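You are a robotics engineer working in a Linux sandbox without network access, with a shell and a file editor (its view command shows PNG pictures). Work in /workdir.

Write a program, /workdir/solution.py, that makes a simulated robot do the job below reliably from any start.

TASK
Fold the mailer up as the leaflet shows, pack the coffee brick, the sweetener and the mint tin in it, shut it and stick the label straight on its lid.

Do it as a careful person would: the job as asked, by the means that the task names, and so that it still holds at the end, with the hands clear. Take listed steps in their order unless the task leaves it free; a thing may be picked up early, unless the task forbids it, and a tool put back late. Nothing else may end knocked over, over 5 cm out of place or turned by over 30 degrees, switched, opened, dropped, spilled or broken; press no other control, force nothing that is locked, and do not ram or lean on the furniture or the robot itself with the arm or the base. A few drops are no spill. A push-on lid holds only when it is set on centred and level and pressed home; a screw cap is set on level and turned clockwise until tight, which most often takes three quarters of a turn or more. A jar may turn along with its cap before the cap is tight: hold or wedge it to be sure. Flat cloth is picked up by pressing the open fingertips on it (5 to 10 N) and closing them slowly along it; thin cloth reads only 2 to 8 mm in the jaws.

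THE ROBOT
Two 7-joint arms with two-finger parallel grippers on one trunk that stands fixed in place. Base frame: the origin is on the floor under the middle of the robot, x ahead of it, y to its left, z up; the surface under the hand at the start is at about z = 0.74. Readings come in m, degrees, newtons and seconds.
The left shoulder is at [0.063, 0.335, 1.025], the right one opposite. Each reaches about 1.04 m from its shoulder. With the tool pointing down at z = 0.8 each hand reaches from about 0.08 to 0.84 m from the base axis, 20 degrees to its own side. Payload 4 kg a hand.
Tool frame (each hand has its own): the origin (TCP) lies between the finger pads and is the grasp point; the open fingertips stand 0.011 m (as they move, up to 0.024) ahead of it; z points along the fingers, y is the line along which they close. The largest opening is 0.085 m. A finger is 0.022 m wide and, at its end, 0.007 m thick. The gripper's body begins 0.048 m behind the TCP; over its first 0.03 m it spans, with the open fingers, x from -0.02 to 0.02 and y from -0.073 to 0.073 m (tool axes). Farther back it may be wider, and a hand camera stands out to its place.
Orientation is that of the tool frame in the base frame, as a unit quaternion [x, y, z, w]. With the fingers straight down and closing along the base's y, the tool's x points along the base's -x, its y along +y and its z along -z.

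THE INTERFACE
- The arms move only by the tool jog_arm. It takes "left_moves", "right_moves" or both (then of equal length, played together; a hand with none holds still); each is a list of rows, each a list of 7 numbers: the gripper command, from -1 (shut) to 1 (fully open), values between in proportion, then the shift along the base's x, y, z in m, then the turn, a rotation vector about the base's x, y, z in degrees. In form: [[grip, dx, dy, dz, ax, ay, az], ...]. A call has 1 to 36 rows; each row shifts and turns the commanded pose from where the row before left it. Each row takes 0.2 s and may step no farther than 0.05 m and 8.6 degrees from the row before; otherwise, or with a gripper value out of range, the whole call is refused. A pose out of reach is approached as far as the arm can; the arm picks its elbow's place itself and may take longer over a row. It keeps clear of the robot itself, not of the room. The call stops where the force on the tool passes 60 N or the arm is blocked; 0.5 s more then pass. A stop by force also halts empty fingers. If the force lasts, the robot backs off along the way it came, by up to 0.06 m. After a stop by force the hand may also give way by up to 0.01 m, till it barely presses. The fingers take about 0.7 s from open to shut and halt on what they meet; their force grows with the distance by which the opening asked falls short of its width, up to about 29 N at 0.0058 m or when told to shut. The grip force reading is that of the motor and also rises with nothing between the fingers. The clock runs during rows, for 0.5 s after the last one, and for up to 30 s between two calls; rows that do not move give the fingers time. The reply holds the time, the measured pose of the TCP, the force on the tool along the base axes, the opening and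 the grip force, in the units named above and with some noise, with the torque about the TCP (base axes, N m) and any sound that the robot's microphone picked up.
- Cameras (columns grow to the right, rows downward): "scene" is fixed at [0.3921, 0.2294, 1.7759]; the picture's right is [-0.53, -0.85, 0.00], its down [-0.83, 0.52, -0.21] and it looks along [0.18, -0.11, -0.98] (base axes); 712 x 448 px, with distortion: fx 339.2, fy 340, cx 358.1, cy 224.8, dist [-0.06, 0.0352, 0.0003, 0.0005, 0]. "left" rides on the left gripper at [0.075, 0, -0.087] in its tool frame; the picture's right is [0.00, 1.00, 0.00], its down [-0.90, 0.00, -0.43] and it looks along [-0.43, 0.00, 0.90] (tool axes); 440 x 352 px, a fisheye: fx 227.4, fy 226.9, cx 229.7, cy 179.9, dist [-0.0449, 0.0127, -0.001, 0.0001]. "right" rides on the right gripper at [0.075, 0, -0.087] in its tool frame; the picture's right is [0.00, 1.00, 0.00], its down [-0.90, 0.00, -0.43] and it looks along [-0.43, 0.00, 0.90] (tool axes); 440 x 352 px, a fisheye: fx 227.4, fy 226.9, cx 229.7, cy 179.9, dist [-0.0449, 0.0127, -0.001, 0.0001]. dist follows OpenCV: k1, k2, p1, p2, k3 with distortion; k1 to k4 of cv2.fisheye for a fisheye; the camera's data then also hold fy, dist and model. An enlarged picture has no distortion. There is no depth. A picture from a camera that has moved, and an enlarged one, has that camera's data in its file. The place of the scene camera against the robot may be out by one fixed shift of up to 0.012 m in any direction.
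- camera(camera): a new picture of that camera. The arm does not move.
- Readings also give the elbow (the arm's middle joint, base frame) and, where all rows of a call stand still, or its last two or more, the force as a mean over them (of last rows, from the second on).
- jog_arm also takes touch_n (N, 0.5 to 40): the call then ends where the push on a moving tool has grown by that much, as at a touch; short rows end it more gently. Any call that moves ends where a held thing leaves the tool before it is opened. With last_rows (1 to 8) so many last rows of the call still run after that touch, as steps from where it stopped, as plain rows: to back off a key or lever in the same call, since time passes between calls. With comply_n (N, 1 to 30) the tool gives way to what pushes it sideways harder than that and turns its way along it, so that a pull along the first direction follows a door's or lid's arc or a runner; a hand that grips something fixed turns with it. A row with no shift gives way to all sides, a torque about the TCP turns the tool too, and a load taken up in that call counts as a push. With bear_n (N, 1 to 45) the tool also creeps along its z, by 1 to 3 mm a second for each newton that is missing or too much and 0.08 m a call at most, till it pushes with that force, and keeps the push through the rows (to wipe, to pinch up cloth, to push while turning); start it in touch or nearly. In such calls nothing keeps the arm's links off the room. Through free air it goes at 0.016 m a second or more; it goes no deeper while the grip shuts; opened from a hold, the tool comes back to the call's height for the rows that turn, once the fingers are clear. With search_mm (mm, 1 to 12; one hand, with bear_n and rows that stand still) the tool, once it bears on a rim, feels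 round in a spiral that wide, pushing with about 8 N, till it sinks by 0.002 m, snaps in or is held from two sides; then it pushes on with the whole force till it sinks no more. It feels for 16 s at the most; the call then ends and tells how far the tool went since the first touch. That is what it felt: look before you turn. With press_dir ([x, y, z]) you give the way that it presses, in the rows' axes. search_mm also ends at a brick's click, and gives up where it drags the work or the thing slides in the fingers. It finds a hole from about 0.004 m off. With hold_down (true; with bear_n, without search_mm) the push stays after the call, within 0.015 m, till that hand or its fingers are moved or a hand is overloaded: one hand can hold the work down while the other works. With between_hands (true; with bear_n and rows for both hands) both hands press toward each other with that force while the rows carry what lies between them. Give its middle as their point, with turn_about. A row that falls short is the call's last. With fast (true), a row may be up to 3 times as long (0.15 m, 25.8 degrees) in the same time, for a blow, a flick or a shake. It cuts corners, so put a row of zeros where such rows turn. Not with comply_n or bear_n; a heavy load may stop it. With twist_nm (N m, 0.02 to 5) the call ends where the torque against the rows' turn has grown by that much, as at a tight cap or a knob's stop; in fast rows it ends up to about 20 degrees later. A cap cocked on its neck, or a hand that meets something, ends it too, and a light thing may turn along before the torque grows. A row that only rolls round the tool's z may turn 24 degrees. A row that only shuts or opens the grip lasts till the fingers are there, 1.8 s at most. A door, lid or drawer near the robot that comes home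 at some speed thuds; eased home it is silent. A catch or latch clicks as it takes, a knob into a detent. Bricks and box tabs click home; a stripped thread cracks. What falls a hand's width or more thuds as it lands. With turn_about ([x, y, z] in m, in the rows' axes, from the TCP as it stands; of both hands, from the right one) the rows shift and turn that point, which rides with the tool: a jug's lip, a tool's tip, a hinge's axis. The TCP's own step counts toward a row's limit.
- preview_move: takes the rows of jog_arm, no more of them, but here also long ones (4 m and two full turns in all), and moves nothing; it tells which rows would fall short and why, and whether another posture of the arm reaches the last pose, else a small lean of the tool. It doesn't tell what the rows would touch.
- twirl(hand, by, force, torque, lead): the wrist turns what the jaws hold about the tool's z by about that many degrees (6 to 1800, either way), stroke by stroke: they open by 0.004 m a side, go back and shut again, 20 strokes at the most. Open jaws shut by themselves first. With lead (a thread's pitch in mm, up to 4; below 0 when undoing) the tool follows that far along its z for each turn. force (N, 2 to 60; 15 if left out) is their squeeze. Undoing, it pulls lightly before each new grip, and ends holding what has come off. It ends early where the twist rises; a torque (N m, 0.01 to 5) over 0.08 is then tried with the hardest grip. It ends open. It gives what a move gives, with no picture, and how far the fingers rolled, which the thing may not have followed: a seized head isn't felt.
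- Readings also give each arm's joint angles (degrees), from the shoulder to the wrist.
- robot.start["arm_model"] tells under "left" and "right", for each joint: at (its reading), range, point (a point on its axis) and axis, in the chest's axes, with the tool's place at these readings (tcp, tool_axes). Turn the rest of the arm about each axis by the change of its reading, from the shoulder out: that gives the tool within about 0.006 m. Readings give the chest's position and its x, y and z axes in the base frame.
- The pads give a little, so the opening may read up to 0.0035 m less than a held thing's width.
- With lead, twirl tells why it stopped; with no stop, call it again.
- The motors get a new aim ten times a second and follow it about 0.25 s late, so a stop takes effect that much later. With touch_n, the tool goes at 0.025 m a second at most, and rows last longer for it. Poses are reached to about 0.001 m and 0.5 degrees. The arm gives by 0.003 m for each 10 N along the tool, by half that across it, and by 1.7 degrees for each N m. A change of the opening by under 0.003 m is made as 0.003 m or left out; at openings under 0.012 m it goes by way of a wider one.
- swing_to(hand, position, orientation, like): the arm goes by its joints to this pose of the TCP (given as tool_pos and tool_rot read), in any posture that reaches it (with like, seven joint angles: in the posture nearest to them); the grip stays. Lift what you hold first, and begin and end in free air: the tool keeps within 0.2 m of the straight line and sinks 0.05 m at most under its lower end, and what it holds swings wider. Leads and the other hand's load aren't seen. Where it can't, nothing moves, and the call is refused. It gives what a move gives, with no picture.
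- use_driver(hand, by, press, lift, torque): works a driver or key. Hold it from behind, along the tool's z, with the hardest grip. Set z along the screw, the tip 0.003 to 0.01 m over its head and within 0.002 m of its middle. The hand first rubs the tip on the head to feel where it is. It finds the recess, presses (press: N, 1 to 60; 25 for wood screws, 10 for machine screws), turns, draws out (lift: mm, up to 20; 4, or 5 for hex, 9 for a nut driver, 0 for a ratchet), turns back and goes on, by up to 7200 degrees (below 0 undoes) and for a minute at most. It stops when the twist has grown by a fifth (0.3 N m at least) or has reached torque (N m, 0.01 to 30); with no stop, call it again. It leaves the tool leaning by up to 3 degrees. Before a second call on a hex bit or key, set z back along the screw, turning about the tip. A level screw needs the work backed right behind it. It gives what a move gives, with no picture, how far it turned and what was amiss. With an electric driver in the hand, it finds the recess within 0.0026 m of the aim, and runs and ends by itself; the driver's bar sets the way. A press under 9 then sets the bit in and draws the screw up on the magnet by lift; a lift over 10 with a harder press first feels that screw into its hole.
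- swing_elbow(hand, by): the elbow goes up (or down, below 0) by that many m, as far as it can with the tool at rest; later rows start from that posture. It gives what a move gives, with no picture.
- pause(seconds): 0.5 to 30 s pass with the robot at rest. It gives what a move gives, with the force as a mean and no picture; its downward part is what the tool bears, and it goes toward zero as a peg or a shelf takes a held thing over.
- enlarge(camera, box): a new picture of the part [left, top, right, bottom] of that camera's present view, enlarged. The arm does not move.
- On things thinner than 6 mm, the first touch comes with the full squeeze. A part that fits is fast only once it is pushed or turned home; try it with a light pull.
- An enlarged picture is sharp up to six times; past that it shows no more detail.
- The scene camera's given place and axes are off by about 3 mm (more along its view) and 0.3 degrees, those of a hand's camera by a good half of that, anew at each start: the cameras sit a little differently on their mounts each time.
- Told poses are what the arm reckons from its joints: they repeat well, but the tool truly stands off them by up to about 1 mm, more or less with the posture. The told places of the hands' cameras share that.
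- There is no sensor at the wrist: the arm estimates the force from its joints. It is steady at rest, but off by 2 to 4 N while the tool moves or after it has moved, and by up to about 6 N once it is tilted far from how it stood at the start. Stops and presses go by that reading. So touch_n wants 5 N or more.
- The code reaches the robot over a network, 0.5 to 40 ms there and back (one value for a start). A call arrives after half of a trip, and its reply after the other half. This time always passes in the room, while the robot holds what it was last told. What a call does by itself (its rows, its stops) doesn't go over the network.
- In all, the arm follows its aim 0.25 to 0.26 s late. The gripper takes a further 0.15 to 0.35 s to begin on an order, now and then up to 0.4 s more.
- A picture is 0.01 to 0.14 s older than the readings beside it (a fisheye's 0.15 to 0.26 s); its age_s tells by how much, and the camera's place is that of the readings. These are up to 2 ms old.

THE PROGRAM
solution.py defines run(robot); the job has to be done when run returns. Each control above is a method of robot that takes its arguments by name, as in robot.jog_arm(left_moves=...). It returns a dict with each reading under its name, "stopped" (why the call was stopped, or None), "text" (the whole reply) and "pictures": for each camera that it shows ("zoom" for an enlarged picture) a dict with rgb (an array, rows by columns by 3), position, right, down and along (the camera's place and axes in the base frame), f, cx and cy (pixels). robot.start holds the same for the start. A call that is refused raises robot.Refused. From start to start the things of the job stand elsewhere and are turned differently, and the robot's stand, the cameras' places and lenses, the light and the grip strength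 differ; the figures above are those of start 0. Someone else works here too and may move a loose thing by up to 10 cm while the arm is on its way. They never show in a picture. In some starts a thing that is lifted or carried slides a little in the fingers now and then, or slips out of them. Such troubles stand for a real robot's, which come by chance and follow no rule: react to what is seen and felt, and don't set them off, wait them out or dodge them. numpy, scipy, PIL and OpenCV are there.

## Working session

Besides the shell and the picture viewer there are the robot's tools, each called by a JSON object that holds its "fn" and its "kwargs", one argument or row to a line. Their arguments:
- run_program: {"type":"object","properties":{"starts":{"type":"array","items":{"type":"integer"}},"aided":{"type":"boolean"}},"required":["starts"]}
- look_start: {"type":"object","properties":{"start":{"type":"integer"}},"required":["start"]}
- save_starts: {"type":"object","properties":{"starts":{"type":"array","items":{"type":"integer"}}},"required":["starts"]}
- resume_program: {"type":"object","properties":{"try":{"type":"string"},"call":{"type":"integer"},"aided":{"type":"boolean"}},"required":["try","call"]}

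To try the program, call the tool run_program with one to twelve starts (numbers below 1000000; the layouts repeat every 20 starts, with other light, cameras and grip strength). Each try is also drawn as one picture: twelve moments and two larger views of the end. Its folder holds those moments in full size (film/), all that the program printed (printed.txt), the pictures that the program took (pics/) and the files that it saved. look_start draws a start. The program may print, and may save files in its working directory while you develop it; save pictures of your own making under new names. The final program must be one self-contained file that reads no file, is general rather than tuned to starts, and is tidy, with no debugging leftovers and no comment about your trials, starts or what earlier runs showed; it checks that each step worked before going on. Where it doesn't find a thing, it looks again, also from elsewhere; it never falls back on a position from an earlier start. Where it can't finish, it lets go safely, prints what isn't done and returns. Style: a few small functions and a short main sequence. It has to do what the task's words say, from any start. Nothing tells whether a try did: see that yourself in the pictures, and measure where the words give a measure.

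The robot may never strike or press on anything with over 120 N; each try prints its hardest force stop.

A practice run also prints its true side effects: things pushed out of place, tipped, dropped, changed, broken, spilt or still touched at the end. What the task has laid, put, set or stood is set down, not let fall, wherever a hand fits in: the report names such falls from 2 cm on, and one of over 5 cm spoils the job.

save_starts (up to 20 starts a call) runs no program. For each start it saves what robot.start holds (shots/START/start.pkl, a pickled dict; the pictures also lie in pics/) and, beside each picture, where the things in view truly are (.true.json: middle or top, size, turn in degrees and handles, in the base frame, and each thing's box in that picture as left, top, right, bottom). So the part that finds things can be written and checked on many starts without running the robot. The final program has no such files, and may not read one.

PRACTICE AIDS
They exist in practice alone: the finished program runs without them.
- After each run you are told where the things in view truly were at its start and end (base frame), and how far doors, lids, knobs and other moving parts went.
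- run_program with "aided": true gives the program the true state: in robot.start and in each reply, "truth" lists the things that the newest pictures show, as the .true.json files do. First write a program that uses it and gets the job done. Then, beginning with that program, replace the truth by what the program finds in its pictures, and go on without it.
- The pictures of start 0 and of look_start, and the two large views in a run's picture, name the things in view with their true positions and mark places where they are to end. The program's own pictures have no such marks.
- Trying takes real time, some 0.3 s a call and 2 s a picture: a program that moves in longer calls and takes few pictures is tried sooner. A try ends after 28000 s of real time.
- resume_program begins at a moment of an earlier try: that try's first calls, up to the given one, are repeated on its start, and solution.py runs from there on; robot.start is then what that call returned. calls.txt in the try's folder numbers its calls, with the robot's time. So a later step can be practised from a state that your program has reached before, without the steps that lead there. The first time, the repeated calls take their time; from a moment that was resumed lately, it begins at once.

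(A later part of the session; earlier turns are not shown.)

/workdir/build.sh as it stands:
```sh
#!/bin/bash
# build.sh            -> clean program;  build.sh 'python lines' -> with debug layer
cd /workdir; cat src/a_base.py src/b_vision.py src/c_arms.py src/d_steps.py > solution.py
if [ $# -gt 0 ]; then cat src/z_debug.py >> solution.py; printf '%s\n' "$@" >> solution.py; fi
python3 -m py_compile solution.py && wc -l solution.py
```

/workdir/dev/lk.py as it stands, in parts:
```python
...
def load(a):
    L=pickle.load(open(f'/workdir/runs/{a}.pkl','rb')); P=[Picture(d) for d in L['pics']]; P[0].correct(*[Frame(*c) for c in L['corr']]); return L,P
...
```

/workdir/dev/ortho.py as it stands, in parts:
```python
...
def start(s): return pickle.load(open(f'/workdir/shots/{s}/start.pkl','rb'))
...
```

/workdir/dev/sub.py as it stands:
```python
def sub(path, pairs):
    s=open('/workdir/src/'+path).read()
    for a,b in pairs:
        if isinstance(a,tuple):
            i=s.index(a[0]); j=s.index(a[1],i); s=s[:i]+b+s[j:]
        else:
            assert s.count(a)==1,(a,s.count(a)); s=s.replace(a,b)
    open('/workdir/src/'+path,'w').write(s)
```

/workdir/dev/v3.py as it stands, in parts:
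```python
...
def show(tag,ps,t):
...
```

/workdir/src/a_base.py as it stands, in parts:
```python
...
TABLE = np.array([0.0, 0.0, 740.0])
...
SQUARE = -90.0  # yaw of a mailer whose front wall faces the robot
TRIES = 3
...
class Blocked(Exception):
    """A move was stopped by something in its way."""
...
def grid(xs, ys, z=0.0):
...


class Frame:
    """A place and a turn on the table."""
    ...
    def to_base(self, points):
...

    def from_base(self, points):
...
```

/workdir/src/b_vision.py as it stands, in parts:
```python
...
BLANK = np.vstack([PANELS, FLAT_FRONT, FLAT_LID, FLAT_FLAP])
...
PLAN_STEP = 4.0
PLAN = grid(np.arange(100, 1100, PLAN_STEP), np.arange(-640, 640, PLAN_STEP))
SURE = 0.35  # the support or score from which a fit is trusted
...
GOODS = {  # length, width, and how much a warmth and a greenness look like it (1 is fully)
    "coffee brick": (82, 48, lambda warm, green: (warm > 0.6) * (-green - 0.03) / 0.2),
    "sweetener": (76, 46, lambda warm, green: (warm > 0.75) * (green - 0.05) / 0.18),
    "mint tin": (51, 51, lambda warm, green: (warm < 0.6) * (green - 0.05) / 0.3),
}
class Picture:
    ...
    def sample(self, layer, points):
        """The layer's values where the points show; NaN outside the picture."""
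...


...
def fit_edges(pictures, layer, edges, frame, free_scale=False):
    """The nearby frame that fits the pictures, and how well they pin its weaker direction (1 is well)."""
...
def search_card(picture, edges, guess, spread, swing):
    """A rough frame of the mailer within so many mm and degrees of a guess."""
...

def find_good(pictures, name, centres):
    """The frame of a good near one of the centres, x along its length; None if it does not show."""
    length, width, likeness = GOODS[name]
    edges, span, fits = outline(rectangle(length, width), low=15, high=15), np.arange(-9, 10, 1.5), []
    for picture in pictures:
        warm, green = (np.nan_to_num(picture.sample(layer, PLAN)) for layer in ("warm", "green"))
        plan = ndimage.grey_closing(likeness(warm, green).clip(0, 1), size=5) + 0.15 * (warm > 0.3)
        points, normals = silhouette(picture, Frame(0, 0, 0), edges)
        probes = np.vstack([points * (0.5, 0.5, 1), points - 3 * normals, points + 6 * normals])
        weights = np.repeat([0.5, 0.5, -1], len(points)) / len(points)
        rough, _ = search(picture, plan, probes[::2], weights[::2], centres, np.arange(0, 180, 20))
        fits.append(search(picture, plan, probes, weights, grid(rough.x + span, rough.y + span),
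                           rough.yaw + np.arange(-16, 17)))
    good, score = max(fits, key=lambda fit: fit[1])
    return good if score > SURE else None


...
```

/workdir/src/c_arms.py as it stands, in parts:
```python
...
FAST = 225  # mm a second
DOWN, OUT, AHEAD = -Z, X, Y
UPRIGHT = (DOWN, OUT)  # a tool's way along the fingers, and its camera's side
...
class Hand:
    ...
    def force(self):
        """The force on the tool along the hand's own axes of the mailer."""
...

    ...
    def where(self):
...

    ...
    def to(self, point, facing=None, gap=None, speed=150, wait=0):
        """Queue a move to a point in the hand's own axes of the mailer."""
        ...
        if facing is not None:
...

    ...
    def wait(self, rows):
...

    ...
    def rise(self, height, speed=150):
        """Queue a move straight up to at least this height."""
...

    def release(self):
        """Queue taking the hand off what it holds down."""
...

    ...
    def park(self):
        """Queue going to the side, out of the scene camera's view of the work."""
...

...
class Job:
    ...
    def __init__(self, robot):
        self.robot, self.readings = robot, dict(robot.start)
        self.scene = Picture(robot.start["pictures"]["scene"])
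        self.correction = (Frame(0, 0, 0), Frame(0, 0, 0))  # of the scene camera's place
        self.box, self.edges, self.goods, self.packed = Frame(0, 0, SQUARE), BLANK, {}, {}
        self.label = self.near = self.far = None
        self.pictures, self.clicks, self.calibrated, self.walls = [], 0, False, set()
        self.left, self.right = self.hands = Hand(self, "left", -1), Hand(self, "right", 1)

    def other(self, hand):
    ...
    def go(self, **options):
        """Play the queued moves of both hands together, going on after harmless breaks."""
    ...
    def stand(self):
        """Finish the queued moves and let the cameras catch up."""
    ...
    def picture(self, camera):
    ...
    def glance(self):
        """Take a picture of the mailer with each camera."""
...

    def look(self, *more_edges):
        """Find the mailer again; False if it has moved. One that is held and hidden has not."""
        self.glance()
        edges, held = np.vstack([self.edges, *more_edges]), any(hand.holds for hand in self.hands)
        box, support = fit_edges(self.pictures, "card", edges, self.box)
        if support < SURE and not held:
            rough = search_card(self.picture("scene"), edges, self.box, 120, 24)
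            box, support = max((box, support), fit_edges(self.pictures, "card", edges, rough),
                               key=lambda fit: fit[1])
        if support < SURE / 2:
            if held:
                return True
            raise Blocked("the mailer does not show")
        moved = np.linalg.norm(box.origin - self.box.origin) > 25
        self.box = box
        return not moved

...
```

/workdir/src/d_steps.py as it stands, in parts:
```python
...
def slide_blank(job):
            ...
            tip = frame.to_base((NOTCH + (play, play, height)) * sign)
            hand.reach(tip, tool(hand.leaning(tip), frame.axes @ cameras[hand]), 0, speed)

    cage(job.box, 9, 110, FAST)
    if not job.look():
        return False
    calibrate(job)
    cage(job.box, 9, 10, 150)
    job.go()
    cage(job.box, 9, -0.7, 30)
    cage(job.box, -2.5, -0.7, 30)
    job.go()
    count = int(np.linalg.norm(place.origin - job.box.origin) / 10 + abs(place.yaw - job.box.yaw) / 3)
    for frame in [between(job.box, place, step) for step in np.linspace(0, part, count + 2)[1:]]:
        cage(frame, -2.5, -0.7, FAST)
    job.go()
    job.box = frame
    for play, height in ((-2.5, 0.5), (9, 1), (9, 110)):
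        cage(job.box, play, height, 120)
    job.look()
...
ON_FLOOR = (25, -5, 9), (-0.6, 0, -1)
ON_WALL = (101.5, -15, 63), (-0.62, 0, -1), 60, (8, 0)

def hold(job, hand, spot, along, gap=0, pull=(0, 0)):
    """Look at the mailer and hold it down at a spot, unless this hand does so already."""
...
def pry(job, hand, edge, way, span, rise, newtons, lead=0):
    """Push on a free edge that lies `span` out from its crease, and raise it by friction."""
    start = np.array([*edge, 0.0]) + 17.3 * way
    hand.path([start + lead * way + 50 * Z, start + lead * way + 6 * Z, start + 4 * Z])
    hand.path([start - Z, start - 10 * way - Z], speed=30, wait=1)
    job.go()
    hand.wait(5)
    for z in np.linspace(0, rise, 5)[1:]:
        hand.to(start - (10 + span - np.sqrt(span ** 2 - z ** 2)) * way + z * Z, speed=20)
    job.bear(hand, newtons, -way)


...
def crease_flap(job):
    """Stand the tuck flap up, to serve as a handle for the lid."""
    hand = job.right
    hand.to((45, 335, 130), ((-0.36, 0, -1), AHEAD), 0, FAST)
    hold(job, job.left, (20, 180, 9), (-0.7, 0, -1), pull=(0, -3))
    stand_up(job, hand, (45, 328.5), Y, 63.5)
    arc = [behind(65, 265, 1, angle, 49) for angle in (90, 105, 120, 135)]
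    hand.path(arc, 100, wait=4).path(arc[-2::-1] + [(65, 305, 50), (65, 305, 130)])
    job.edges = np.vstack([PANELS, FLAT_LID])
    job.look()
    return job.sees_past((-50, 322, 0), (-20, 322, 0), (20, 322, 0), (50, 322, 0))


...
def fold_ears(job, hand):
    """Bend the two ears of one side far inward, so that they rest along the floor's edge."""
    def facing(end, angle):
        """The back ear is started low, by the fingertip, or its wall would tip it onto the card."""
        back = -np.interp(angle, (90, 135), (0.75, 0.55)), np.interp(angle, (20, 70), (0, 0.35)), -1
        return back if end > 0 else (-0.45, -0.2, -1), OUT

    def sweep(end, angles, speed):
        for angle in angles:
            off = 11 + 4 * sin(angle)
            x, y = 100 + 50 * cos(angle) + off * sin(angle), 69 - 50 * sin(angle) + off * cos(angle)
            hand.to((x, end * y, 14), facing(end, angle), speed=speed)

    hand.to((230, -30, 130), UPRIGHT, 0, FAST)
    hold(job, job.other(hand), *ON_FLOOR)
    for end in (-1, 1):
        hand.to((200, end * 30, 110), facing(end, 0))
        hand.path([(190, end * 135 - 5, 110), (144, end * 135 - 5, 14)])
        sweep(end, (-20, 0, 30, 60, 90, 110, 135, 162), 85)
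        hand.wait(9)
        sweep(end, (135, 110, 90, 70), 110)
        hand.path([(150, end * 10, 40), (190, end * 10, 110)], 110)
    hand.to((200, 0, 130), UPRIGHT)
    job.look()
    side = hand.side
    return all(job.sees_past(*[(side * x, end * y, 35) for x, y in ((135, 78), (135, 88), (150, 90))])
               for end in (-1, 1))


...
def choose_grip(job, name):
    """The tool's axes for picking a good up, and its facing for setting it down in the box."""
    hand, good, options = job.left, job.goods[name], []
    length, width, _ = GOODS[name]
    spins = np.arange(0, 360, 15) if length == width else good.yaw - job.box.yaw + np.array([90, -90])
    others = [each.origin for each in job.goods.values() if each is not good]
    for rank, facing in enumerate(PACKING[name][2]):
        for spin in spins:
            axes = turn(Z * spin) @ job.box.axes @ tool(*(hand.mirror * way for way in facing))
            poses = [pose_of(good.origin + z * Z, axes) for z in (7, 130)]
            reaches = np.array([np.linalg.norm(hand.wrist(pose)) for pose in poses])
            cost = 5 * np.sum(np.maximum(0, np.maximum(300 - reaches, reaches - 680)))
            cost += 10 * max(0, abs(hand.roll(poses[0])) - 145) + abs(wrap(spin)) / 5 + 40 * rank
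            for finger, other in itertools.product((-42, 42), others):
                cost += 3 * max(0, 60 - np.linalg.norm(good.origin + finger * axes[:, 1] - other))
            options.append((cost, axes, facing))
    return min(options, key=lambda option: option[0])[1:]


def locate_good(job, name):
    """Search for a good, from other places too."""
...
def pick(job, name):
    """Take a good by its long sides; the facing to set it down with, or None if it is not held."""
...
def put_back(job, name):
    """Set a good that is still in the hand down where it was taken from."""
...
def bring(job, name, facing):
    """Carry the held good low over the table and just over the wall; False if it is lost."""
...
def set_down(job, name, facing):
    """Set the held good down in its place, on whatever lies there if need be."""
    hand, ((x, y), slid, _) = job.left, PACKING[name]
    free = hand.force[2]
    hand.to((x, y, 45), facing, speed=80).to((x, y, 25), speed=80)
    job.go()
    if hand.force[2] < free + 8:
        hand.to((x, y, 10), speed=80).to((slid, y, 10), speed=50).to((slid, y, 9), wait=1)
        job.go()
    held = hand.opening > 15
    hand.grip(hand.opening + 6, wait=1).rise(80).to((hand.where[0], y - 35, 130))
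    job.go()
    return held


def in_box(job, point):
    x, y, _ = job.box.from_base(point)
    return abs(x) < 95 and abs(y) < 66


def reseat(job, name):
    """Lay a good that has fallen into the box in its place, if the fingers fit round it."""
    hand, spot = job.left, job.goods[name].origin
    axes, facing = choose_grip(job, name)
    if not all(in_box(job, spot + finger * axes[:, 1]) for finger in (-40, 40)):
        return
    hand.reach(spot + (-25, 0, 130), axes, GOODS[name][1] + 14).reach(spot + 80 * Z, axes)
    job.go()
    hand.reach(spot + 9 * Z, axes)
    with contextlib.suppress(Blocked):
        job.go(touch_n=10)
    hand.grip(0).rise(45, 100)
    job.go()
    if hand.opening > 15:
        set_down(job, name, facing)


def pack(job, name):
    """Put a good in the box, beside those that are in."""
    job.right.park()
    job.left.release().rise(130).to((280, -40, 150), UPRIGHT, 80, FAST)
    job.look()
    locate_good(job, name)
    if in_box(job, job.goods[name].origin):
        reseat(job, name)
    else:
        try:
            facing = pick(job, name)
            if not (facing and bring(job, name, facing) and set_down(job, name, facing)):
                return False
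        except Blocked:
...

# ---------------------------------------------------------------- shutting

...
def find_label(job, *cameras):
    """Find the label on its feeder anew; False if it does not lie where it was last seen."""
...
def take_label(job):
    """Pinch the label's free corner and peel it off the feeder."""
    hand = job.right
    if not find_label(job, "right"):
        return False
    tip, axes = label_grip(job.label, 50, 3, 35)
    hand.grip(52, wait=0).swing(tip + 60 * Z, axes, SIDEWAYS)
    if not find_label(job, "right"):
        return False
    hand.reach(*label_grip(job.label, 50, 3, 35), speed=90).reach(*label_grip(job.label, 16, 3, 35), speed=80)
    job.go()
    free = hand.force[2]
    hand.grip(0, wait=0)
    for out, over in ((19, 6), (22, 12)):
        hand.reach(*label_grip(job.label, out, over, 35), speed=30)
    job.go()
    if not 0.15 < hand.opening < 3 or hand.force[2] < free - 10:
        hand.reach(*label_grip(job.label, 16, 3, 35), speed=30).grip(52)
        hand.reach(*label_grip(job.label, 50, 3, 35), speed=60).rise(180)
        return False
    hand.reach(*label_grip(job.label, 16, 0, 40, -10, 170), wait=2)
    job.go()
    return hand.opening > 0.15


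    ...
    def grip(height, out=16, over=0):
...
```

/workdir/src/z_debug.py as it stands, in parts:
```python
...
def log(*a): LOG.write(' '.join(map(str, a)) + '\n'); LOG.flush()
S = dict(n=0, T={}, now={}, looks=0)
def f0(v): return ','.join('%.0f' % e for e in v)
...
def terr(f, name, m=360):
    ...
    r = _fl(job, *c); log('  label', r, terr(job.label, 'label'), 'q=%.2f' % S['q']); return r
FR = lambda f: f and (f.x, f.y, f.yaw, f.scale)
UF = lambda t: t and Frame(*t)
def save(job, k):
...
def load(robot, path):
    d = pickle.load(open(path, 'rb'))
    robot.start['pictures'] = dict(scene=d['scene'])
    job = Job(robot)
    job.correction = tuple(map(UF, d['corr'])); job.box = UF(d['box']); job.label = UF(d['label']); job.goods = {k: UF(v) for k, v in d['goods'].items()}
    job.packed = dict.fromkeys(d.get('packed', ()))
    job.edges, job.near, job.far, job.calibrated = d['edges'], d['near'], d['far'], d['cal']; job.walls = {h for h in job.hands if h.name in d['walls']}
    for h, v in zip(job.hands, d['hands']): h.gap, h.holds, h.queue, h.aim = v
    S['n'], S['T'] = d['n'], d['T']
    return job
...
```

```bash
cd /workdir && ls runs/092_start41 | grep -v "look\|state" | head; sed -n '252,258p' runs/092_start41/calls.txt | cut -c1-260; ls runs/092_start41/pics | tail -40 | tr '\n' ' '; ls runs/092_start41/film
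```

```text
calls.txt
film
film.png
log.txt
pics
printed.txt
solution.py
252 547.8 s camera
253 554.0 s jog_arm
254 555.1 s swing_elbow
255 564.3 s jog_arm
256 570.8 s jog_arm
257 572.2 s jog_arm
258 573.7 s jog_arm
302_right.json 302_right.png 309_zoom.json 309_zoom.png 310_left.json 310_left.png 311_right.json 311_right.png 315_zoom.json 315_zoom.png 316_left.json 316_left.png 317_right.json 317_right.png 325_zoom.json 325_zoom.png 326_left.json 326_left.png 327_right.json 327_right.png 328_zoom.json 328_zoom.png 329_right.json 329_right.png 332_zoom.json 332_zoom.png 333_right.json 333_right.png 340_zoom.json 340_zoom.png 341_left.json 341_left.png 342_right.json 342_right.png 350_zoom.json 350_zoom.png 351_left.json 351_left.png 352_right.json 352_right.png 00_0s.png
01_27s.png
02_70s.png
03_99s.png
04_125s.png
05_177s.png
06_234s.png
07_332s.png
08_400s.png
09_449s.png
10_627s.png
11_668s.png
```

```bash
cd /workdir && export OMP_NUM_THREADS=1 OPENBLAS_NUM_THREADS=1 && cat dev/lk.py | head -30; python3 - <<'E'
import pickle, numpy as np
from PIL import Image
rows=[]
for run,ls in (('092_start41',(28,29)),('092_start46',(28,29))):
  for l in ls:
    d=pickle.load(open(f'runs/{run}/look{l:02d}.pkl','rb'))
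    ims=[Image.fromarray(np.asarray(p['rgb'],np.uint8)) for p in d['pics']]
    ims=[im.resize((int(im.width*300/im.height),300)) for im in ims]
    rows.append(np.hstack([np.asarray(i) for i in ims]))
w=min(r.shape[1] for r in rows)
Image.fromarray(np.vstack([r[:,:w] for r in rows])).save('/tmp/a.png')
E
```

```text
# lk.py run/lookNN ... : overlay of edge samples (green found, red not) on the pictures of a look
import sys,pickle
for f in ('a_base','b_vision'): exec(open(f'/workdir/src/{f}.py').read())
from PIL import Image
def load(a):
    L=pickle.load(open(f'/workdir/runs/{a}.pkl','rb')); P=[Picture(d) for d in L['pics']]; P[0].correct(*[Frame(*c) for c in L['corr']]); return L,P
if __name__=='__main__':
  rows=[]
  for a in sys.argv[1:]:
    L,P=load(a); box=Frame(*L['box']); ims=[]
    for p in P:
        im=np.array(p.data['rgb']).astype(np.uint8).copy(); k=440/im.shape[0]; im=cv2.resize(im,None,fx=k,fy=k)
        pt,n=silhouette(p,box,L['edges']); o=edge_offsets(p,'card',box.to_base(pt),n@box.axes.T,7); u,v=p.pixels(box.to_base(pt))
        for x,y,e in zip(u,v,o):
            if np.isfinite(x): cv2.circle(im,(int((x+.5)*k),int((y+.5)*k)),1,(0,255,0) if np.isfinite(e) else (255,0,0),-1)
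        ims.append(im[:440]); 
    r=np.hstack(ims); rows.append(np.pad(r,((0,0),(0,max(0,1700-r.shape[1])),(0,0)))[:,:1700])
  Image.fromarray(np.vstack(rows)).save('/tmp/a.png')
```

View /tmp/a.png

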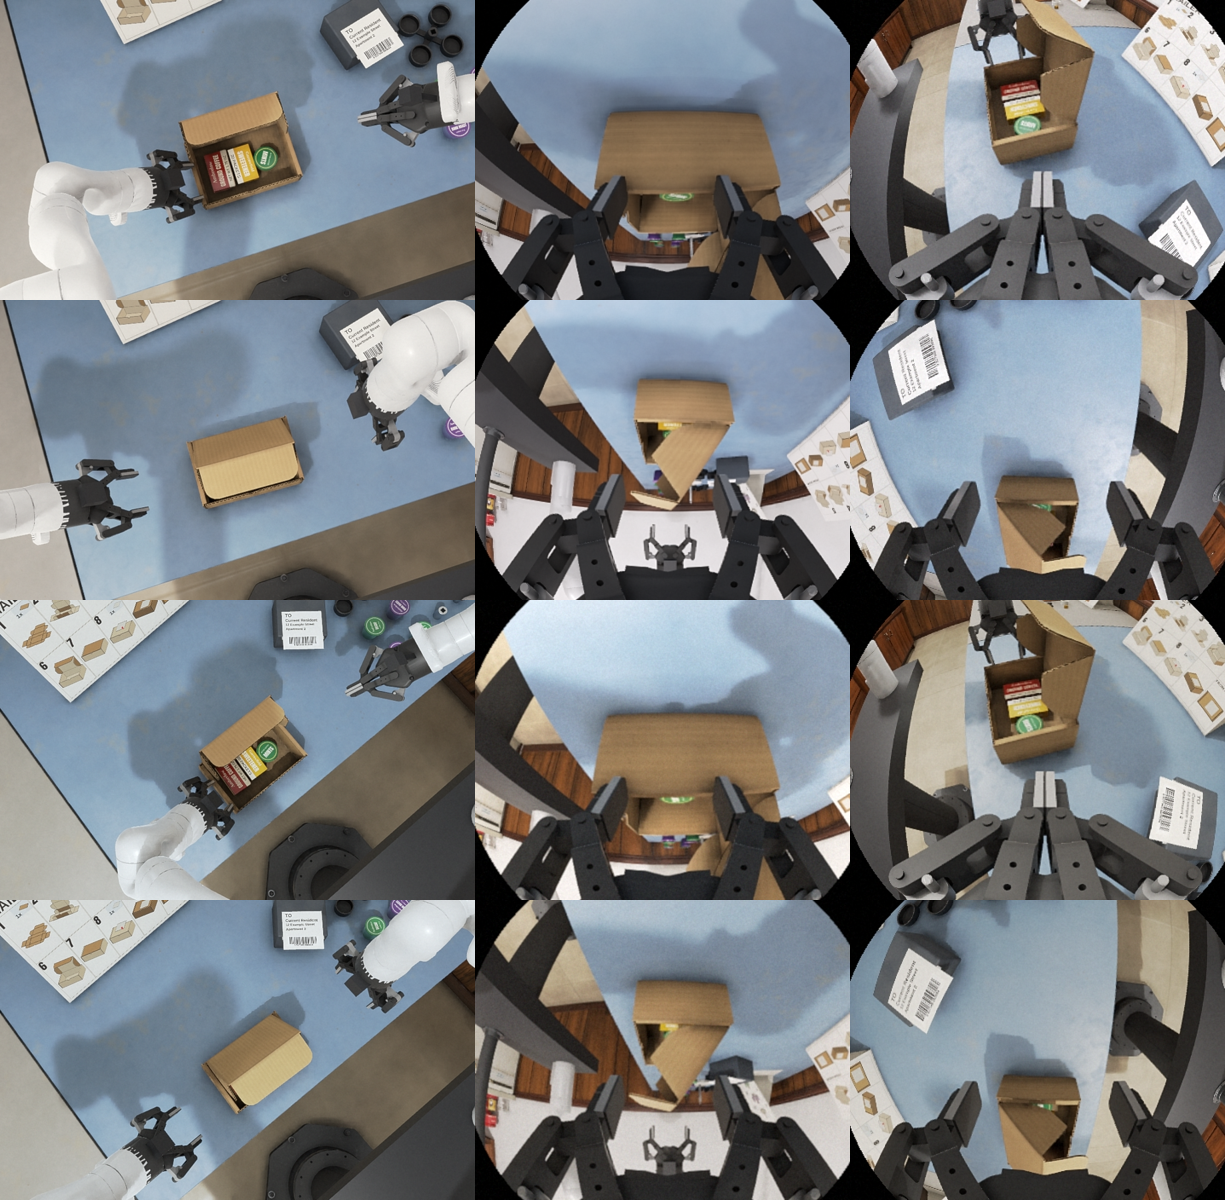

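```bash
cd /workdir && for r in 21 27; do awk '/^== 23/{p=1} p' runs/088_start$r/log.txt | grep -v "SHORT: row 1$" | cut -c1-170 | head -32; done
```

```text
== 23 fold_flap  #216 t=485
    . #217 t=487 l 231,-2,291 e1,-2,1 F2,-2,1 o60.0 j42,25,52,81,-19,83,-80 | r 133,-14,141 e-1,1,0 F-1,1,-0 o59.5 j-26,42,-51,102,1,39,-105
   MOVED coffee brick 473,94,754 -> 514,84,754 -2.0 0
   MOVED sweetener 474,42,753 -> 513,32,753 180.0 0
   MOVED mint tin 468,-7,753 -> 507,-17,753 148.0 0
  look25 #220 t=487 513,30,-90 err 2.8,-0.9,-0.0 q=2.43 bw=90 fw=90 lwt=92 riw=90 row=90 rwt=90 tf=23
    . #221 t=489 r 103,-14,67 e-1,1,-0 F-1,0,1 o59.5 j-18,50,-45,104,4,28,-106
    . #222 t=491 r 102,-13,64 e-3,4,18 F1,-2,35 o63.1 j-19,51,-46,105,4,27,-105
    . #223 t=492 r 101,-14,64 e1,5,17 F7,-2,35 o63.6 j-18,50,-45,105,3,27,-105
    . #225 t=501 l 228,1,268 e-2,1,-2 F0,-1,1 o60.0 j42,27,52,83,-21,80,-79
  look26 #228 t=501 513,31,-90 err 2.9,0.4,0.0 q=2.00 bw=90 fw=90 lwt=92 riw=90 row=90 rwt=90 tf=68
== 24 fold_wing left #228 t=501
    . #231 t=520 l 221,-20,190 e1,0,0 F-3,0,1 o0.0 j-20,31,9,114,-62,70,144
  look27 #234 t=520 513,32,-90 err 2.7,-0.4,0.2 q=2.07 bw=88 fw=90 llw=89 lwt=92 riw=90 row=90 rwt=90 tf=67
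  sees True 0.1 0.1 0.1 | 0.0 0.1 0.0 | 1.2 0.0 0.2 |
== 25 fold_wing right #234 t=520
   STOP #235 stopped in row 5 (right hand): the held thing left the tool; the commanded pose is now the measured one
    . #236 t=529 l 134,-16,141 e0,-1,0 F-2,-1,1 o60.0 j22,34,35,106,-56,67,-47 | r 241,41,200 e1,1,-0 F-0,1,1 o0.0 j-50,87,-104,88,45,71,54
  look28 #239 t=529 513,33,-90 err 1.9,-0.0,0.0 q=2.86 bw=89 fw=90 lbe=90 lfe=90 liw=87 llw=89 low=90 lwt=92 rwt=90 tf=67
    . #240 t=530 l 104,-17,67 e-0,-2,-0 F-2,-1,-0 o60.0 j22,41,30,109,-66,59,-40
    . #241 t=532 l 105,-16,63 e0,1,17 F1,-2,31 o62.8 j21,42,29,109,-67,59,-38
    . #242 t=533 l 105,-17,63 e3,1,17 F5,-2,32 o63.1 j21,42,29,110,-67,58,-38
    . #244 t=544 r 219,-20,190 e-1,0,-0 F-0,1,-0 o0.0 j-42,34,-34,116,127,-45,-51
   TEXT #245 right hand SHORT: row 26 (row 26: joint 6, 7 at its end; short by 0.007 m and 7.0 degrees)
   TEXT #246 right hand SHORT: row 1 (row 1: joint 6, 7 at its end; short by 0.004 m and 4.0 degrees)
   TEXT #247 right hand SHORT: row 1 (row 1: joint 6, 7 at its end; short by 0.004 m and 4.0 degrees)
   TEXT #248 right hand SHORT: row 1 (row 1: joint 6, 7 at its end; short by 0.004 m and 4.0 degrees)
   TEXT #249 right hand SHORT: row 1 (row 1: joint 6, 7 at its end; short by 0.003 m and 3.0 degrees)
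   TEXT #250 right hand SHORT: row 1 (row 1: joint 6, 7 at its end; short by 0.003 m and 3.0 degrees)
   TEXT #251 right hand SHORT: row 1 (row 1: joint 6, 7 at its end; short by 0.003 m and 3.0 degrees)
   TEXT #252 right hand SHORT: row 1 (row 1: joint 6, 7 at its end; short by 0.006 m and 6.0 degrees)
   TEXT #253 right hand SHORT: row 1 (row 1: joint 6, 7 at its end; short by 0.005 m and 5.0 degrees)
== 23 fold_flap  #218 t=514
    . #219 t=516 l 231,-0,289 e1,-0,-1 F-2,1,2 o60.1 j32,22,35,81,-13,81,-87 | r 134,-15,141 e0,-0,0 F-1,-1,-0 o59.5 j-26,42,-51,103,2,39,-106
   MOVED coffee brick 477,50,754 -> 516,82,754 177.0 0
   MOVED sweetener 476,2,753 -> 512,34,753 178.0 0
   MOVED mint tin 473,-46,753 -> 506,-14,753 -76.0 0
  look27 #222 t=516 511,29,-91 err 3.5,0.4,-0.8 q=2.36 bw=90 fw=90 lwt=78 riw=90 row=90 rwt=89 tf=23
    . #223 t=518 r 104,-16,67 e-0,-1,0 F1,-1,1 o59.5 j-19,50,-47,106,7,28,-109
    . #224 t=520 r 104,-15,64 e-1,2,18 F2,-3,32 o61.9 j-20,51,-47,106,6,26,-107
    . #225 t=521 r 104,-15,63 e3,4,17 F10,-3,37 o62.9 j-20,51,-47,106,7,26,-108
    . #227 t=531 l 229,-0,269 e-1,-0,-1 F-2,1,1 o60.1 j33,24,37,83,-14,78,-85
  look28 #230 t=531 513,30,-90 err 3.6,0.2,0.1 q=2.11 bw=90 fw=90 lwt=78 riw=90 row=90 rwt=89 tf=67
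== 24 fold_wing left #230 t=531
    . #233 t=550 l 220,-22,189 e-0,-2,-1 F-2,-3,-0 o0.0 j-22,31,6,114,-62,69,143
  look29 #236 t=550 512,30,-90 err 2.9,-0.8,-0.2 q=1.21 bw=88 fw=90 llw=89 lwt=78 riw=90 row=90 rwt=89 tf=67
  sees True 0.2 0.2 0.2 | 0.0 0.1 0.1 | 1.3 0.7 0.1 |
== 25 fold_wing right #236 t=550
   STOP #237 stopped in row 4 (right hand): the held thing left the tool; the commanded pose is now the measured one
    . #238 t=559 l 135,-16,141 e1,-1,-0 F-3,1,0 o60.8 j21,33,33,105,-55,66,-49 | r 240,41,200 e0,1,-0 F-0,-1,-1 o0.0 j-51,87,-105,88,46,71,53
  look30 #241 t=559 512,32,-90 err 3.4,1.0,-0.1 q=2.00 bw=89 fw=90 lfe=90 liw=101 llw=89 low=90 lwt=78 rwt=89 tf=67
    . #242 t=561 l 105,-16,68 e1,-1,1 F-2,-0,2 o60.8 j21,41,28,108,-64,58,-41
    . #243 t=563 l 107,-16,62 e2,1,16 F2,-5,29 o60.1 j19,42,27,109,-66,58,-38
    . #244 t=564 l 106,-16,60 e4,3,17 F5,-2,31 o65.5 j19,42,27,110,-67,57,-37
   STOP #245 stopped in row 27 (left hand): the held thing left the tool; the commanded pose is now the measured one
  look31 #246 t=575 512,32,-90 err 3.4,1.0,-0.1 q=2.00 
  BLOCKED the hold on the mailer is lost l 103,-20,44 e0,-0,0 F-2,-1,1 o60.3 j20,43,26,110,-68,56,-37 | r 220,-20,190 e0,0,-0 F-1,1,-0 o0.0 j-43,34,-35,117,126,-44,-50
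    . #247 t=576 r 220,-20,290 e0,0,0 F-0,0,-2 o0.0 j-43,21,-33,110,130,-59,-65
    . #248 t=580 l 103,-20,291 e0,0,1 F-2,-0,0 o70.5 j27,21,35,92,-45,79,-71
   TEXT #249 right hand SHORT: row 26 (row 26: joint 6, 7 at its end; short by 0.005 m and 6.0 degrees)
   TEXT #250 right hand SHORT: row 1 (row 1: joint 6, 7 at its end; short by 0.003 m and 4.0 degrees)
   TEXT #251 right hand SHORT: row 1 (row 1: joint 6, 7 at its end; short by 0.003 m and 4.0 degrees)
   TEXT #252 right hand SHORT: row 1 (row 1: joint 6, 7 at its end; short by 0.002 m and 4.0 degrees)
   TEXT #253 right hand SHORT: row 1 (row 1: joint 6, 7 at its end; short by 0.002 m and 4.0 degrees)
```

```bash
cd /workdir && cp -r src src_092 && python3 - <<'E'
exec(open('dev/sub.py').read())
sub('d_steps.py',[
("ON_WALL = (101.5, -15, 63)","ON_WALL = (103, -15, 63)"),
("start - 10 * way - Z], speed=30, wait=1)","start - 11.5 * way - Z], speed=30, wait=1)"),
("    hand.wait(5)\n    for z in np.linspace(0, rise, 5)[1:]:\n        hand.to(start - (10 + span","    hand.wait(6)\n    for z in np.linspace(0, rise, 5)[1:]:\n        hand.to(start - (11.5 + span"),
("""    hold(job, job.other(hand), *ON_FLOOR)
    pry(job, hand, (246, -8), X, 74, 47, 10)""","""    hold(job, job.other(hand), *ON_FLOOR)
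    job.look()
    pry(job, hand, (246, -8), X, 74, 47, 10)"""),
("""    hand = job.right
    if not find_label(job, "right"):
        return False
    tip, axes""","""    hand = job.right.park()
    if not find_label(job, "right"):
        return False
    tip, axes"""),
("""    job.go()
    free = hand.force[2]
    hand.grip(0, wait=0)
    for out, over""","""    job.go()
    hand.grip(0, wait=0)
    for out, over"""),
("if not 0.15 < hand.opening < 3 or hand.force[2] < free - 10:","if not 0.15 < hand.opening < 3:"),
])
sub('c_arms.py',[
(('    def look(self, *more_edges):','        moved = np.linalg'),'''    def look(self, *more_edges):
        """Find the mailer again; False if it has moved. One that an arm hides is taken to be in place."""
        self.glance()
        edges = np.vstack([self.edges, *more_edges])
        box, support = fit_edges(self.pictures, "card", edges, self.box)
        if support < SURE and not any(hand.holds for hand in self.hands):
            rough = search_card(self.picture("scene"), edges, self.box, 120, 24)
            box, support = max((box, support), fit_edges(self.pictures, "card", edges, rough),
                               key=lambda fit: fit[1])
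        if support < SURE / 2:
            if any(hand.holds or np.linalg.norm(hand.where[:2]) < 150 for hand in self.hands):
                return True
            raise Blocked("the mailer does not show")
'''),
])
E
grep -n "^== 19\|^== 20\|^== 21\|^== 22" runs/092_start47/log.txt; awk '/^== 19/{p=1} /^== 23/{p=0} p' runs/092_start47/log.txt | grep -v "SHORT: row 1$" | cut -c1-150 | head -70
```

```text
153:== 19 pack coffee brick #164 t=390
168:== 20 pack sweetener #179 t=422
189:== 20 pack sweetener #200 t=463
194:== 21 pack mint tin #206 t=466
207:== 22 place_for_lid  #221 t=495
== 19 pack coffee brick #164 t=390
    . #165 t=395 l 281,-42,147 e1,-2,-3 F-1,-1,-1 o80.4 j59,35,74,112,-38,63,-57 | r 365,-65,269 e-0,-0,-1 F-0,2,1 o0.0 j-3,6,7,102,-1,72,-80
  look19 #169 t=398 475,-17,-89 err 1.7,0.9,-0.4 q=1.32 lbe=90 lfe=90 liw=86 low=90 lwt=93 tf=24
  good coffee brick 429,337 err 1.0,1.9,-1.0
  good sweetener 660,264 err -9.5,4.4,-2.0
  good mint tin 309,293 err 4.0,0.9,9.0
    . #172 t=405 l 354,-42,129 e-0,-0,-1 F-1,-2,-1 o80.4 j4,25,7,106,-2,57,8
  good coffee brick 429,335 err 1.0,0.4,1.0
    . #174 t=409 l 353,-42,48 e-0,-0,0 F-1,0,0 o48.0 j4,34,6,111,-4,44,7
    . #175 t=414 l 265,-1,48 e-0,-1,-0 F-1,1,0 o48.0 j-13,36,-37,118,48,32,121
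    . #176 t=417 l 34,2,52 e-0,-0,-0 F-1,-0,-1 o48.0 j18,46,-37,96,45,47,103
    . #177 t=418 l 34,2,25 e-0,-0,-0 F-1,-0,-1 o48.0 j19,48,-34,98,47,44,101
    . #178 t=419 l 34,2,10 e-0,-0,1 F-2,-1,3 o48.0 j20,49,-33,98,48,42,100
    . #179 t=422 l 34,-33,130 e0,-0,0 F0,0,-2 o54.0 j16,36,-42,97,38,55,106
== 20 pack sweetener #179 t=422
    . #180 t=430 l 279,-41,150 e-1,-1,-0 F-2,-0,-2 o80.0 j27,19,21,111,-9,51,-92 | r 362,-79,269 e-0,-0,-1 F-1,1,1 o0.0 j-3,6,7,102,-1,72,-80
   MOVED coffee brick 428,335,751 -> 475,17,754 -180.0 0
  look20 #183 t=430 475,-17,-90 err 1.7,0.3,-0.5 q=1.36 fw=91 liw=86 low=90 lwt=93 tf=24
  good sweetener 669,254 err -1.0,-5.6,5.0
  good mint tin 309,293 err 4.0,0.9,60.0
    . #186 t=436 l 269,197,131 e-1,0,1 F-0,0,0 o80.0 j-14,40,-22,85,-1,40,45
  good sweetener 668,260 err -2.5,0.4,-2.0
    . #188 t=441 l 274,195,48 e-1,-0,0 F-0,-0,-0 o46.0 j-16,49,-23,87,-0,33,55
    . #189 t=443 l 264,0,48 e-1,0,-0 F-1,-1,-1 o45.1 j25,28,12,133,-22,-2,6
   STOP #190 stopped in row 9 (left hand): the held thing left the tool; the commanded pose is now the measured one
    . #191 t=447 l -32,2,52 e-0,0,0 F-0,0,-2 o0.0 j80,48,44,100,-29,30,-27
  FAILED
    . #192 t=450 l -31,2,290 e1,0,0 F-0,-1,-1 o0.0 j86,32,58,80,-15,64,-33
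    . #193 t=450 r 362,-78,290 e-0,-1,-0 F2,0,-0 o0.0 j-3,5,7,100,-1,75,-80
    . #194 t=454 l 397,-72,269 e-0,-0,-1 F-3,1,-2 o0.0 j58,17,85,104,-18,75,-59
   swing #195 t=460 -31,8,-25,102,4,71,-85
    . #196 t=460 r 362,-78,269 e-0,-0,-1 F0,0,2 o0.0 j-3,6,7,102,-1,72,-80
   swing #197 t=463 -30,8,-24,102,3,72,-85
   MOVED sweetener 670,260,750 -> 453,82,822 -179.0 3
  look21 #200 t=463 474,-18,-90 err 1.1,-0.6,-0.6 q=1.54 row=90 rwt=92
== 20 pack sweetener #200 t=463
    . #201 t=466 l 280,-39,150 e0,1,0 F1,-2,1 o80.0 j-12,22,-29,110,13,51,-114 | r 361,-76,270 e-1,1,0 F1,0,1 o0.0 j-30,7,-24,102,3,71,-85
  look22 #204 t=466 475,-17,-90 err 1.8,-0.2,-0.6 q=1.21 fw=91 low=90 lwt=93 tf=21
  good sweetener 482,70 err 29.0,-12.1,-1.0
  good mint tin 309,293 err 4.0,0.9,-78.0
== 21 pack mint tin #206 t=466
    . #207 t=470 l 279,-39,150 e-1,1,0 F-0,-2,0 o80.0 j-12,22,-29,110,13,51,-114 | r 362,-77,270 e-0,1,0 F2,0,0 o0.0 j-30,7,-24,102,3,71,-85
  look23 #210 t=470 475,-17,-89 err 1.8,-0.2,-0.4 q=1.18 fw=91 low=90 lwt=93 tf=21
  good mint tin 308,293 err 2.5,0.9,-8.0
    . #213 t=477 l 312,-163,130 e1,1,0 F-1,-1,-0 o80.0 j-64,62,-97,124,43,70,66
  good mint tin 309,294 err 4.0,2.4,-71.0
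    . #216 t=485 l 313,-161,49 e0,1,1 F-1,-2,-1 o50.8 j-28,31,-19,129,-12,36,140
    . #217 t=487 l 265,1,48 e-0,1,0 F-1,-0,-1 o50.8 j-15,37,-14,112,-23,36,113
    . #218 t=490 l -65,-3,52 e0,1,0 F-0,1,-2 o50.8 j29,44,-10,94,-21,32,72
    . #219 t=491 l -65,-4,25 e0,0,0 F-1,1,-0 o50.8 j29,47,-9,94,-23,29,74
    . #220 t=493 l -47,-3,11 e0,1,2 F-1,-1,3 o50.8 j26,48,-11,97,-23,26,77
    . #221 t=495 l -46,-39,130 e0,0,0 F0,0,-0 o56.4 j30,32,-9,98,-20,38,68
== 22 place_for_lid  #221 t=495
    . #222 t=500 l 399,-70,271 e1,1,1 F-1,-1,0 o56.4 j26,6,39,103,-5,72,-75 | r 45,-68,140 e0,0,0 F3,-0,1 o59.5 j16,30,-32,100,19,56,-145
   MOVED sweetener 453,82,822 -> 455,58,783 -180.0 59
   MOVED mint tin 305,292,750 -> 470,-67,753 -73.0 0
  look24 #226 t=502 473,-16,-89 err 0.0,0.3,0.5 q=1.50 bw=90 fw=90 lfe=90 liw=87 lwt=93 riw=88 row=90 rwt=92 tf=21
    . #227 t=506 r 45,-67,36 e-0,0,1 F1,0,2 o2.9 j26,38,-17,106,17,38,-143
    . #228 t=509 r 45,-66,131 e0,1,1 F0,-2,0 o60.0 j27,36,-20,89,14,58,-141
```

```bash
cd /workdir && export OMP_NUM_THREADS=1 OPENBLAS_NUM_THREADS=1 && awk '/^== 19/{p=1} /^== 23/{p=0} p' runs/088_start32/log.txt | grep -v "SHORT: row 1$" | grep "==\|MOVED\|STOP\|FAILED\|look" | cut -c1-130; cat > dev/show.py <<'E'
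# show.py RUN/lookNN ... : the pictures of looks, 300 px high
import sys,pickle,numpy as np
from PIL import Image
rows=[]
for a in sys.argv[1:]:
    d=pickle.load(open(f'/workdir/runs/{a}.pkl','rb'))
    ims=[Image.fromarray(np.asarray(p['rgb'],np.uint8)) for p in d['pics']]
    rows.append(np.hstack([np.asarray(im.resize((int(im.width*320/im.height),320))) for im in ims]))
w=min(r.shape[1] for r in rows)
Image.fromarray(np.vstack([r[:,:w] for r in rows])).save('/tmp/a.png')
E
python3 dev/show.py 092_start47/look22 092_start47/look26
```

```text
== 19 pack coffee brick #167 t=393
  look21 #174 t=417 500,47,-91 err 0.1,1.6,0.2 q=1.36 fw=89 lfe=90 liw=87 low=90 lwt=92 tf=26
   STOP #181 stopped in row 4 (left hand): the held thing left the tool; the commanded pose is now the measured one
  FAILED
   MOVED coffee brick 475,422,751 -> 498,287,751 180.0 0
  look22 #188 t=440 500,47,-91 err -0.0,1.9,-0.0 q=0.93 liw=87 low=90 lwt=92 tf=24
== 19 pack coffee brick #188 t=440
  look23 #192 t=442 500,47,-91 err 0.0,2.1,0.3 q=1.29 fw=89 liw=87 low=90 lwt=92 tf=24
   STOP #199 stopped in row 11 (left hand): the held thing left the tool; the commanded pose is now the measured one
  FAILED
   MOVED coffee brick 498,287,751 -> 479,84,754 176.0 0
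  look24 #206 t=464 500,47,-91 err -0.1,1.9,0.1 q=0.93 liw=87 low=90 lwt=92 tf=24
== 19 pack coffee brick #206 t=464
  look25 #210 t=466 500,47,-91 err -0.4,2.1,0.3 q=1.29 fw=89 liw=87 low=90 lwt=92 tf=24
== 20 pack sweetener #212 t=466
  look26 #216 t=470 500,47,-91 err -0.4,2.1,0.4 q=1.32 fw=89 liw=87 low=90 lwt=92 tf=24
== 21 pack mint tin #226 t=491
   MOVED sweetener 728,353,750 -> 503,32,753 179.0 0
  look27 #230 t=495 500,48,-91 err -0.8,2.0,0.3 q=1.21 fw=89 liw=87 low=90 lwt=92 tf=24
== 22 place_for_lid  #240 t=516
   MOVED sweetener 503,32,753 -> 503,48,753 176.0 0
   MOVED mint tin 823,344,750 -> 493,0,753 -89.0 0
  look28 #244 t=522 498,48,-92 err -0.1,1.8,-0.8 q=2.14 bw=89 fw=89 lfe=90 liw=87 lwt=92 riw=102 rlw=20 row=90 rwt=77 tf=24
```

View /tmp/a.png

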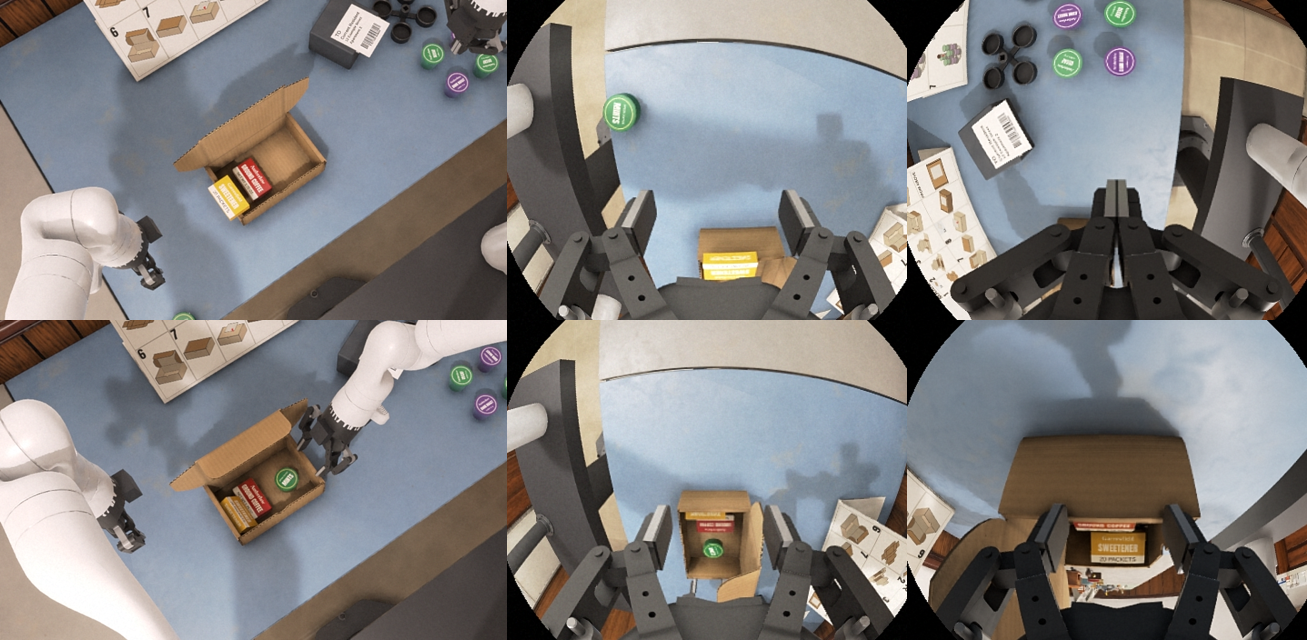

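```bash
cd /workdir && python3 - <<'E'
exec(open('dev/sub.py').read())
sub('b_vision.py',[
('''def find_good(pictures, name, centres):''','''def likeness(picture, name, points):
    """How much a grid of points looks like a good, from 0 to 1, with its print filled in."""
    warm, green = (np.nan_to_num(picture.sample(layer, points)) for layer in ("warm", "green"))
    return ndimage.grey_closing(GOODS[name][2](warm, green).clip(0, 1), size=5)


def find_good(pictures, name, centres):'''),
("    length, width, likeness = GOODS[name]\n","    length, width, _ = GOODS[name]\n"),
('''        warm, green = (np.nan_to_num(picture.sample(layer, PLAN)) for layer in ("warm", "green"))
        plan = ndimage.grey_closing(likeness(warm, green).clip(0, 1), size=5) + 0.15 * (warm > 0.3)
''','''        plan = likeness(picture, name, PLAN) + 0.15 * (picture.sample("warm", PLAN) > 0.3)
'''),
])
sub('c_arms.py',[
("self.box, self.edges, self.goods, self.packed = Frame(0, 0, SQUARE), BLANK, {}, {}","self.box, self.edges, self.walls = Frame(0, 0, SQUARE), BLANK, set()\n        self.goods, self.lifted, self.packed = {}, set(), set()"),
("self.pictures, self.clicks, self.calibrated, self.walls = [], 0, False, set()","self.pictures, self.clicks, self.calibrated = [], 0, False"),
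])
sub('d_steps.py',[
(("    held = hand.opening > 15\n    hand.grip(hand.opening + 6","# ---------------------------------------------------------------- shutting"),'''    hand.grip(hand.opening + 6, wait=1).rise(80).to((hand.where[0], y - 35, 130))
    job.go()


def footprint(job, name):
    """Look from over the left wall: the left hand's x and y of the points at which a good shows."""
    points = grid(np.arange(-96, 190, PLAN_STEP), np.arange(-100, 64, PLAN_STEP), 22)
    job.left.rise(130).to((25, -40, 140), UPRIGHT, 70)
    job.stand()
    plan = likeness(job.picture("left"), name, job.box.to_base(points * job.left.mirror))
    return points[ndimage.grey_opening(plan, size=3) > 0.5, :2]


def draw_off(job, start, shift):
    """Feel down beside a wall with the shut fingers, and draw what lies there away from it."""
    hand, above = job.left, (start[0], start[1] - 18, 130)
    hand.to(above, (DOWN, OUT if shift[0] else AHEAD), 0).to((*start, 102))
    job.go()
    hand.to((*start, 12))
    with contextlib.suppress(Blocked):
        job.go(touch_n=6)
    hand.to(hand.where + shift - Z, speed=30, wait=1).rise(85).to(above)
    job.go()


def stow(job, name):
    """Whether a good is in the box; in it or beside it, it is first drawn clear of the walls."""
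    for _ in range(2 * TRIES):
        points = footprint(job, name)
        if len(points) < 25:
            return False
        (right, front), (x, y), (left, _) = np.percentile(points, (2, 50, 98), axis=0)
        y = np.clip(y, -40, 10)
        if x > 108:
            if right > 138:
                break
            draw_off(job, (119, y), 45 * X)
        elif left > 84:
            draw_off(job, (81, y), -20 * X)
        elif right < -84:
            draw_off(job, (-81, y), 20 * X)
        elif front < -55:
            draw_off(job, (np.clip(x, -50, 50), -51), 18 * Y)
        else:
            break
    return x <= 108


def pack(job, name):
    """Put a good in the box, beside those that are in."""
    job.right.park()
    job.left.release().rise(130).to((280, -40, 150), UPRIGHT, 80, FAST)
    job.look()
    if not (name in job.lifted and stow(job, name)):
        locate_good(job, name)
        try:
            if not (facing := pick(job, name)):
                return False
            job.lifted.add(name)
            if bring(job, name, facing):
                set_down(job, name, facing)
        except Blocked:
            put_back(job, name)
            raise
        if not stow(job, name):
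            return False
    job.packed.add(name)
    del job.goods[name]
    return True


'''),
])
sub('z_debug.py',[
("job.packed = dict.fromkeys(d.get('packed', ()))","job.packed = set(d.get('packed', ()))"),
("FR = lambda f:",'''_fp = footprint
def footprint(job, name):
    p = _fp(job, name); t = S['T'].get(name)
    log('  footprint #%d' % S['n'], name, len(p), *([f0(r) for r in np.percentile(p, (2, 50, 98), axis=0)] if len(p) else []), 'box', terr(job.box, 'mailer'),
        *(['true', f0(job.box.from_base(np.multiply(t['centre'], 1000) - TABLE) * job.left.mirror), t['yaw'], t['tilt']] if t else []))
    return p
FR = lambda f:'''),
])
E
./build.sh "RESUME,FIRST,LAST='/workdir/runs/092_start47/state%02d.pkl',19,21"
```

```text
1603 solution.py
```

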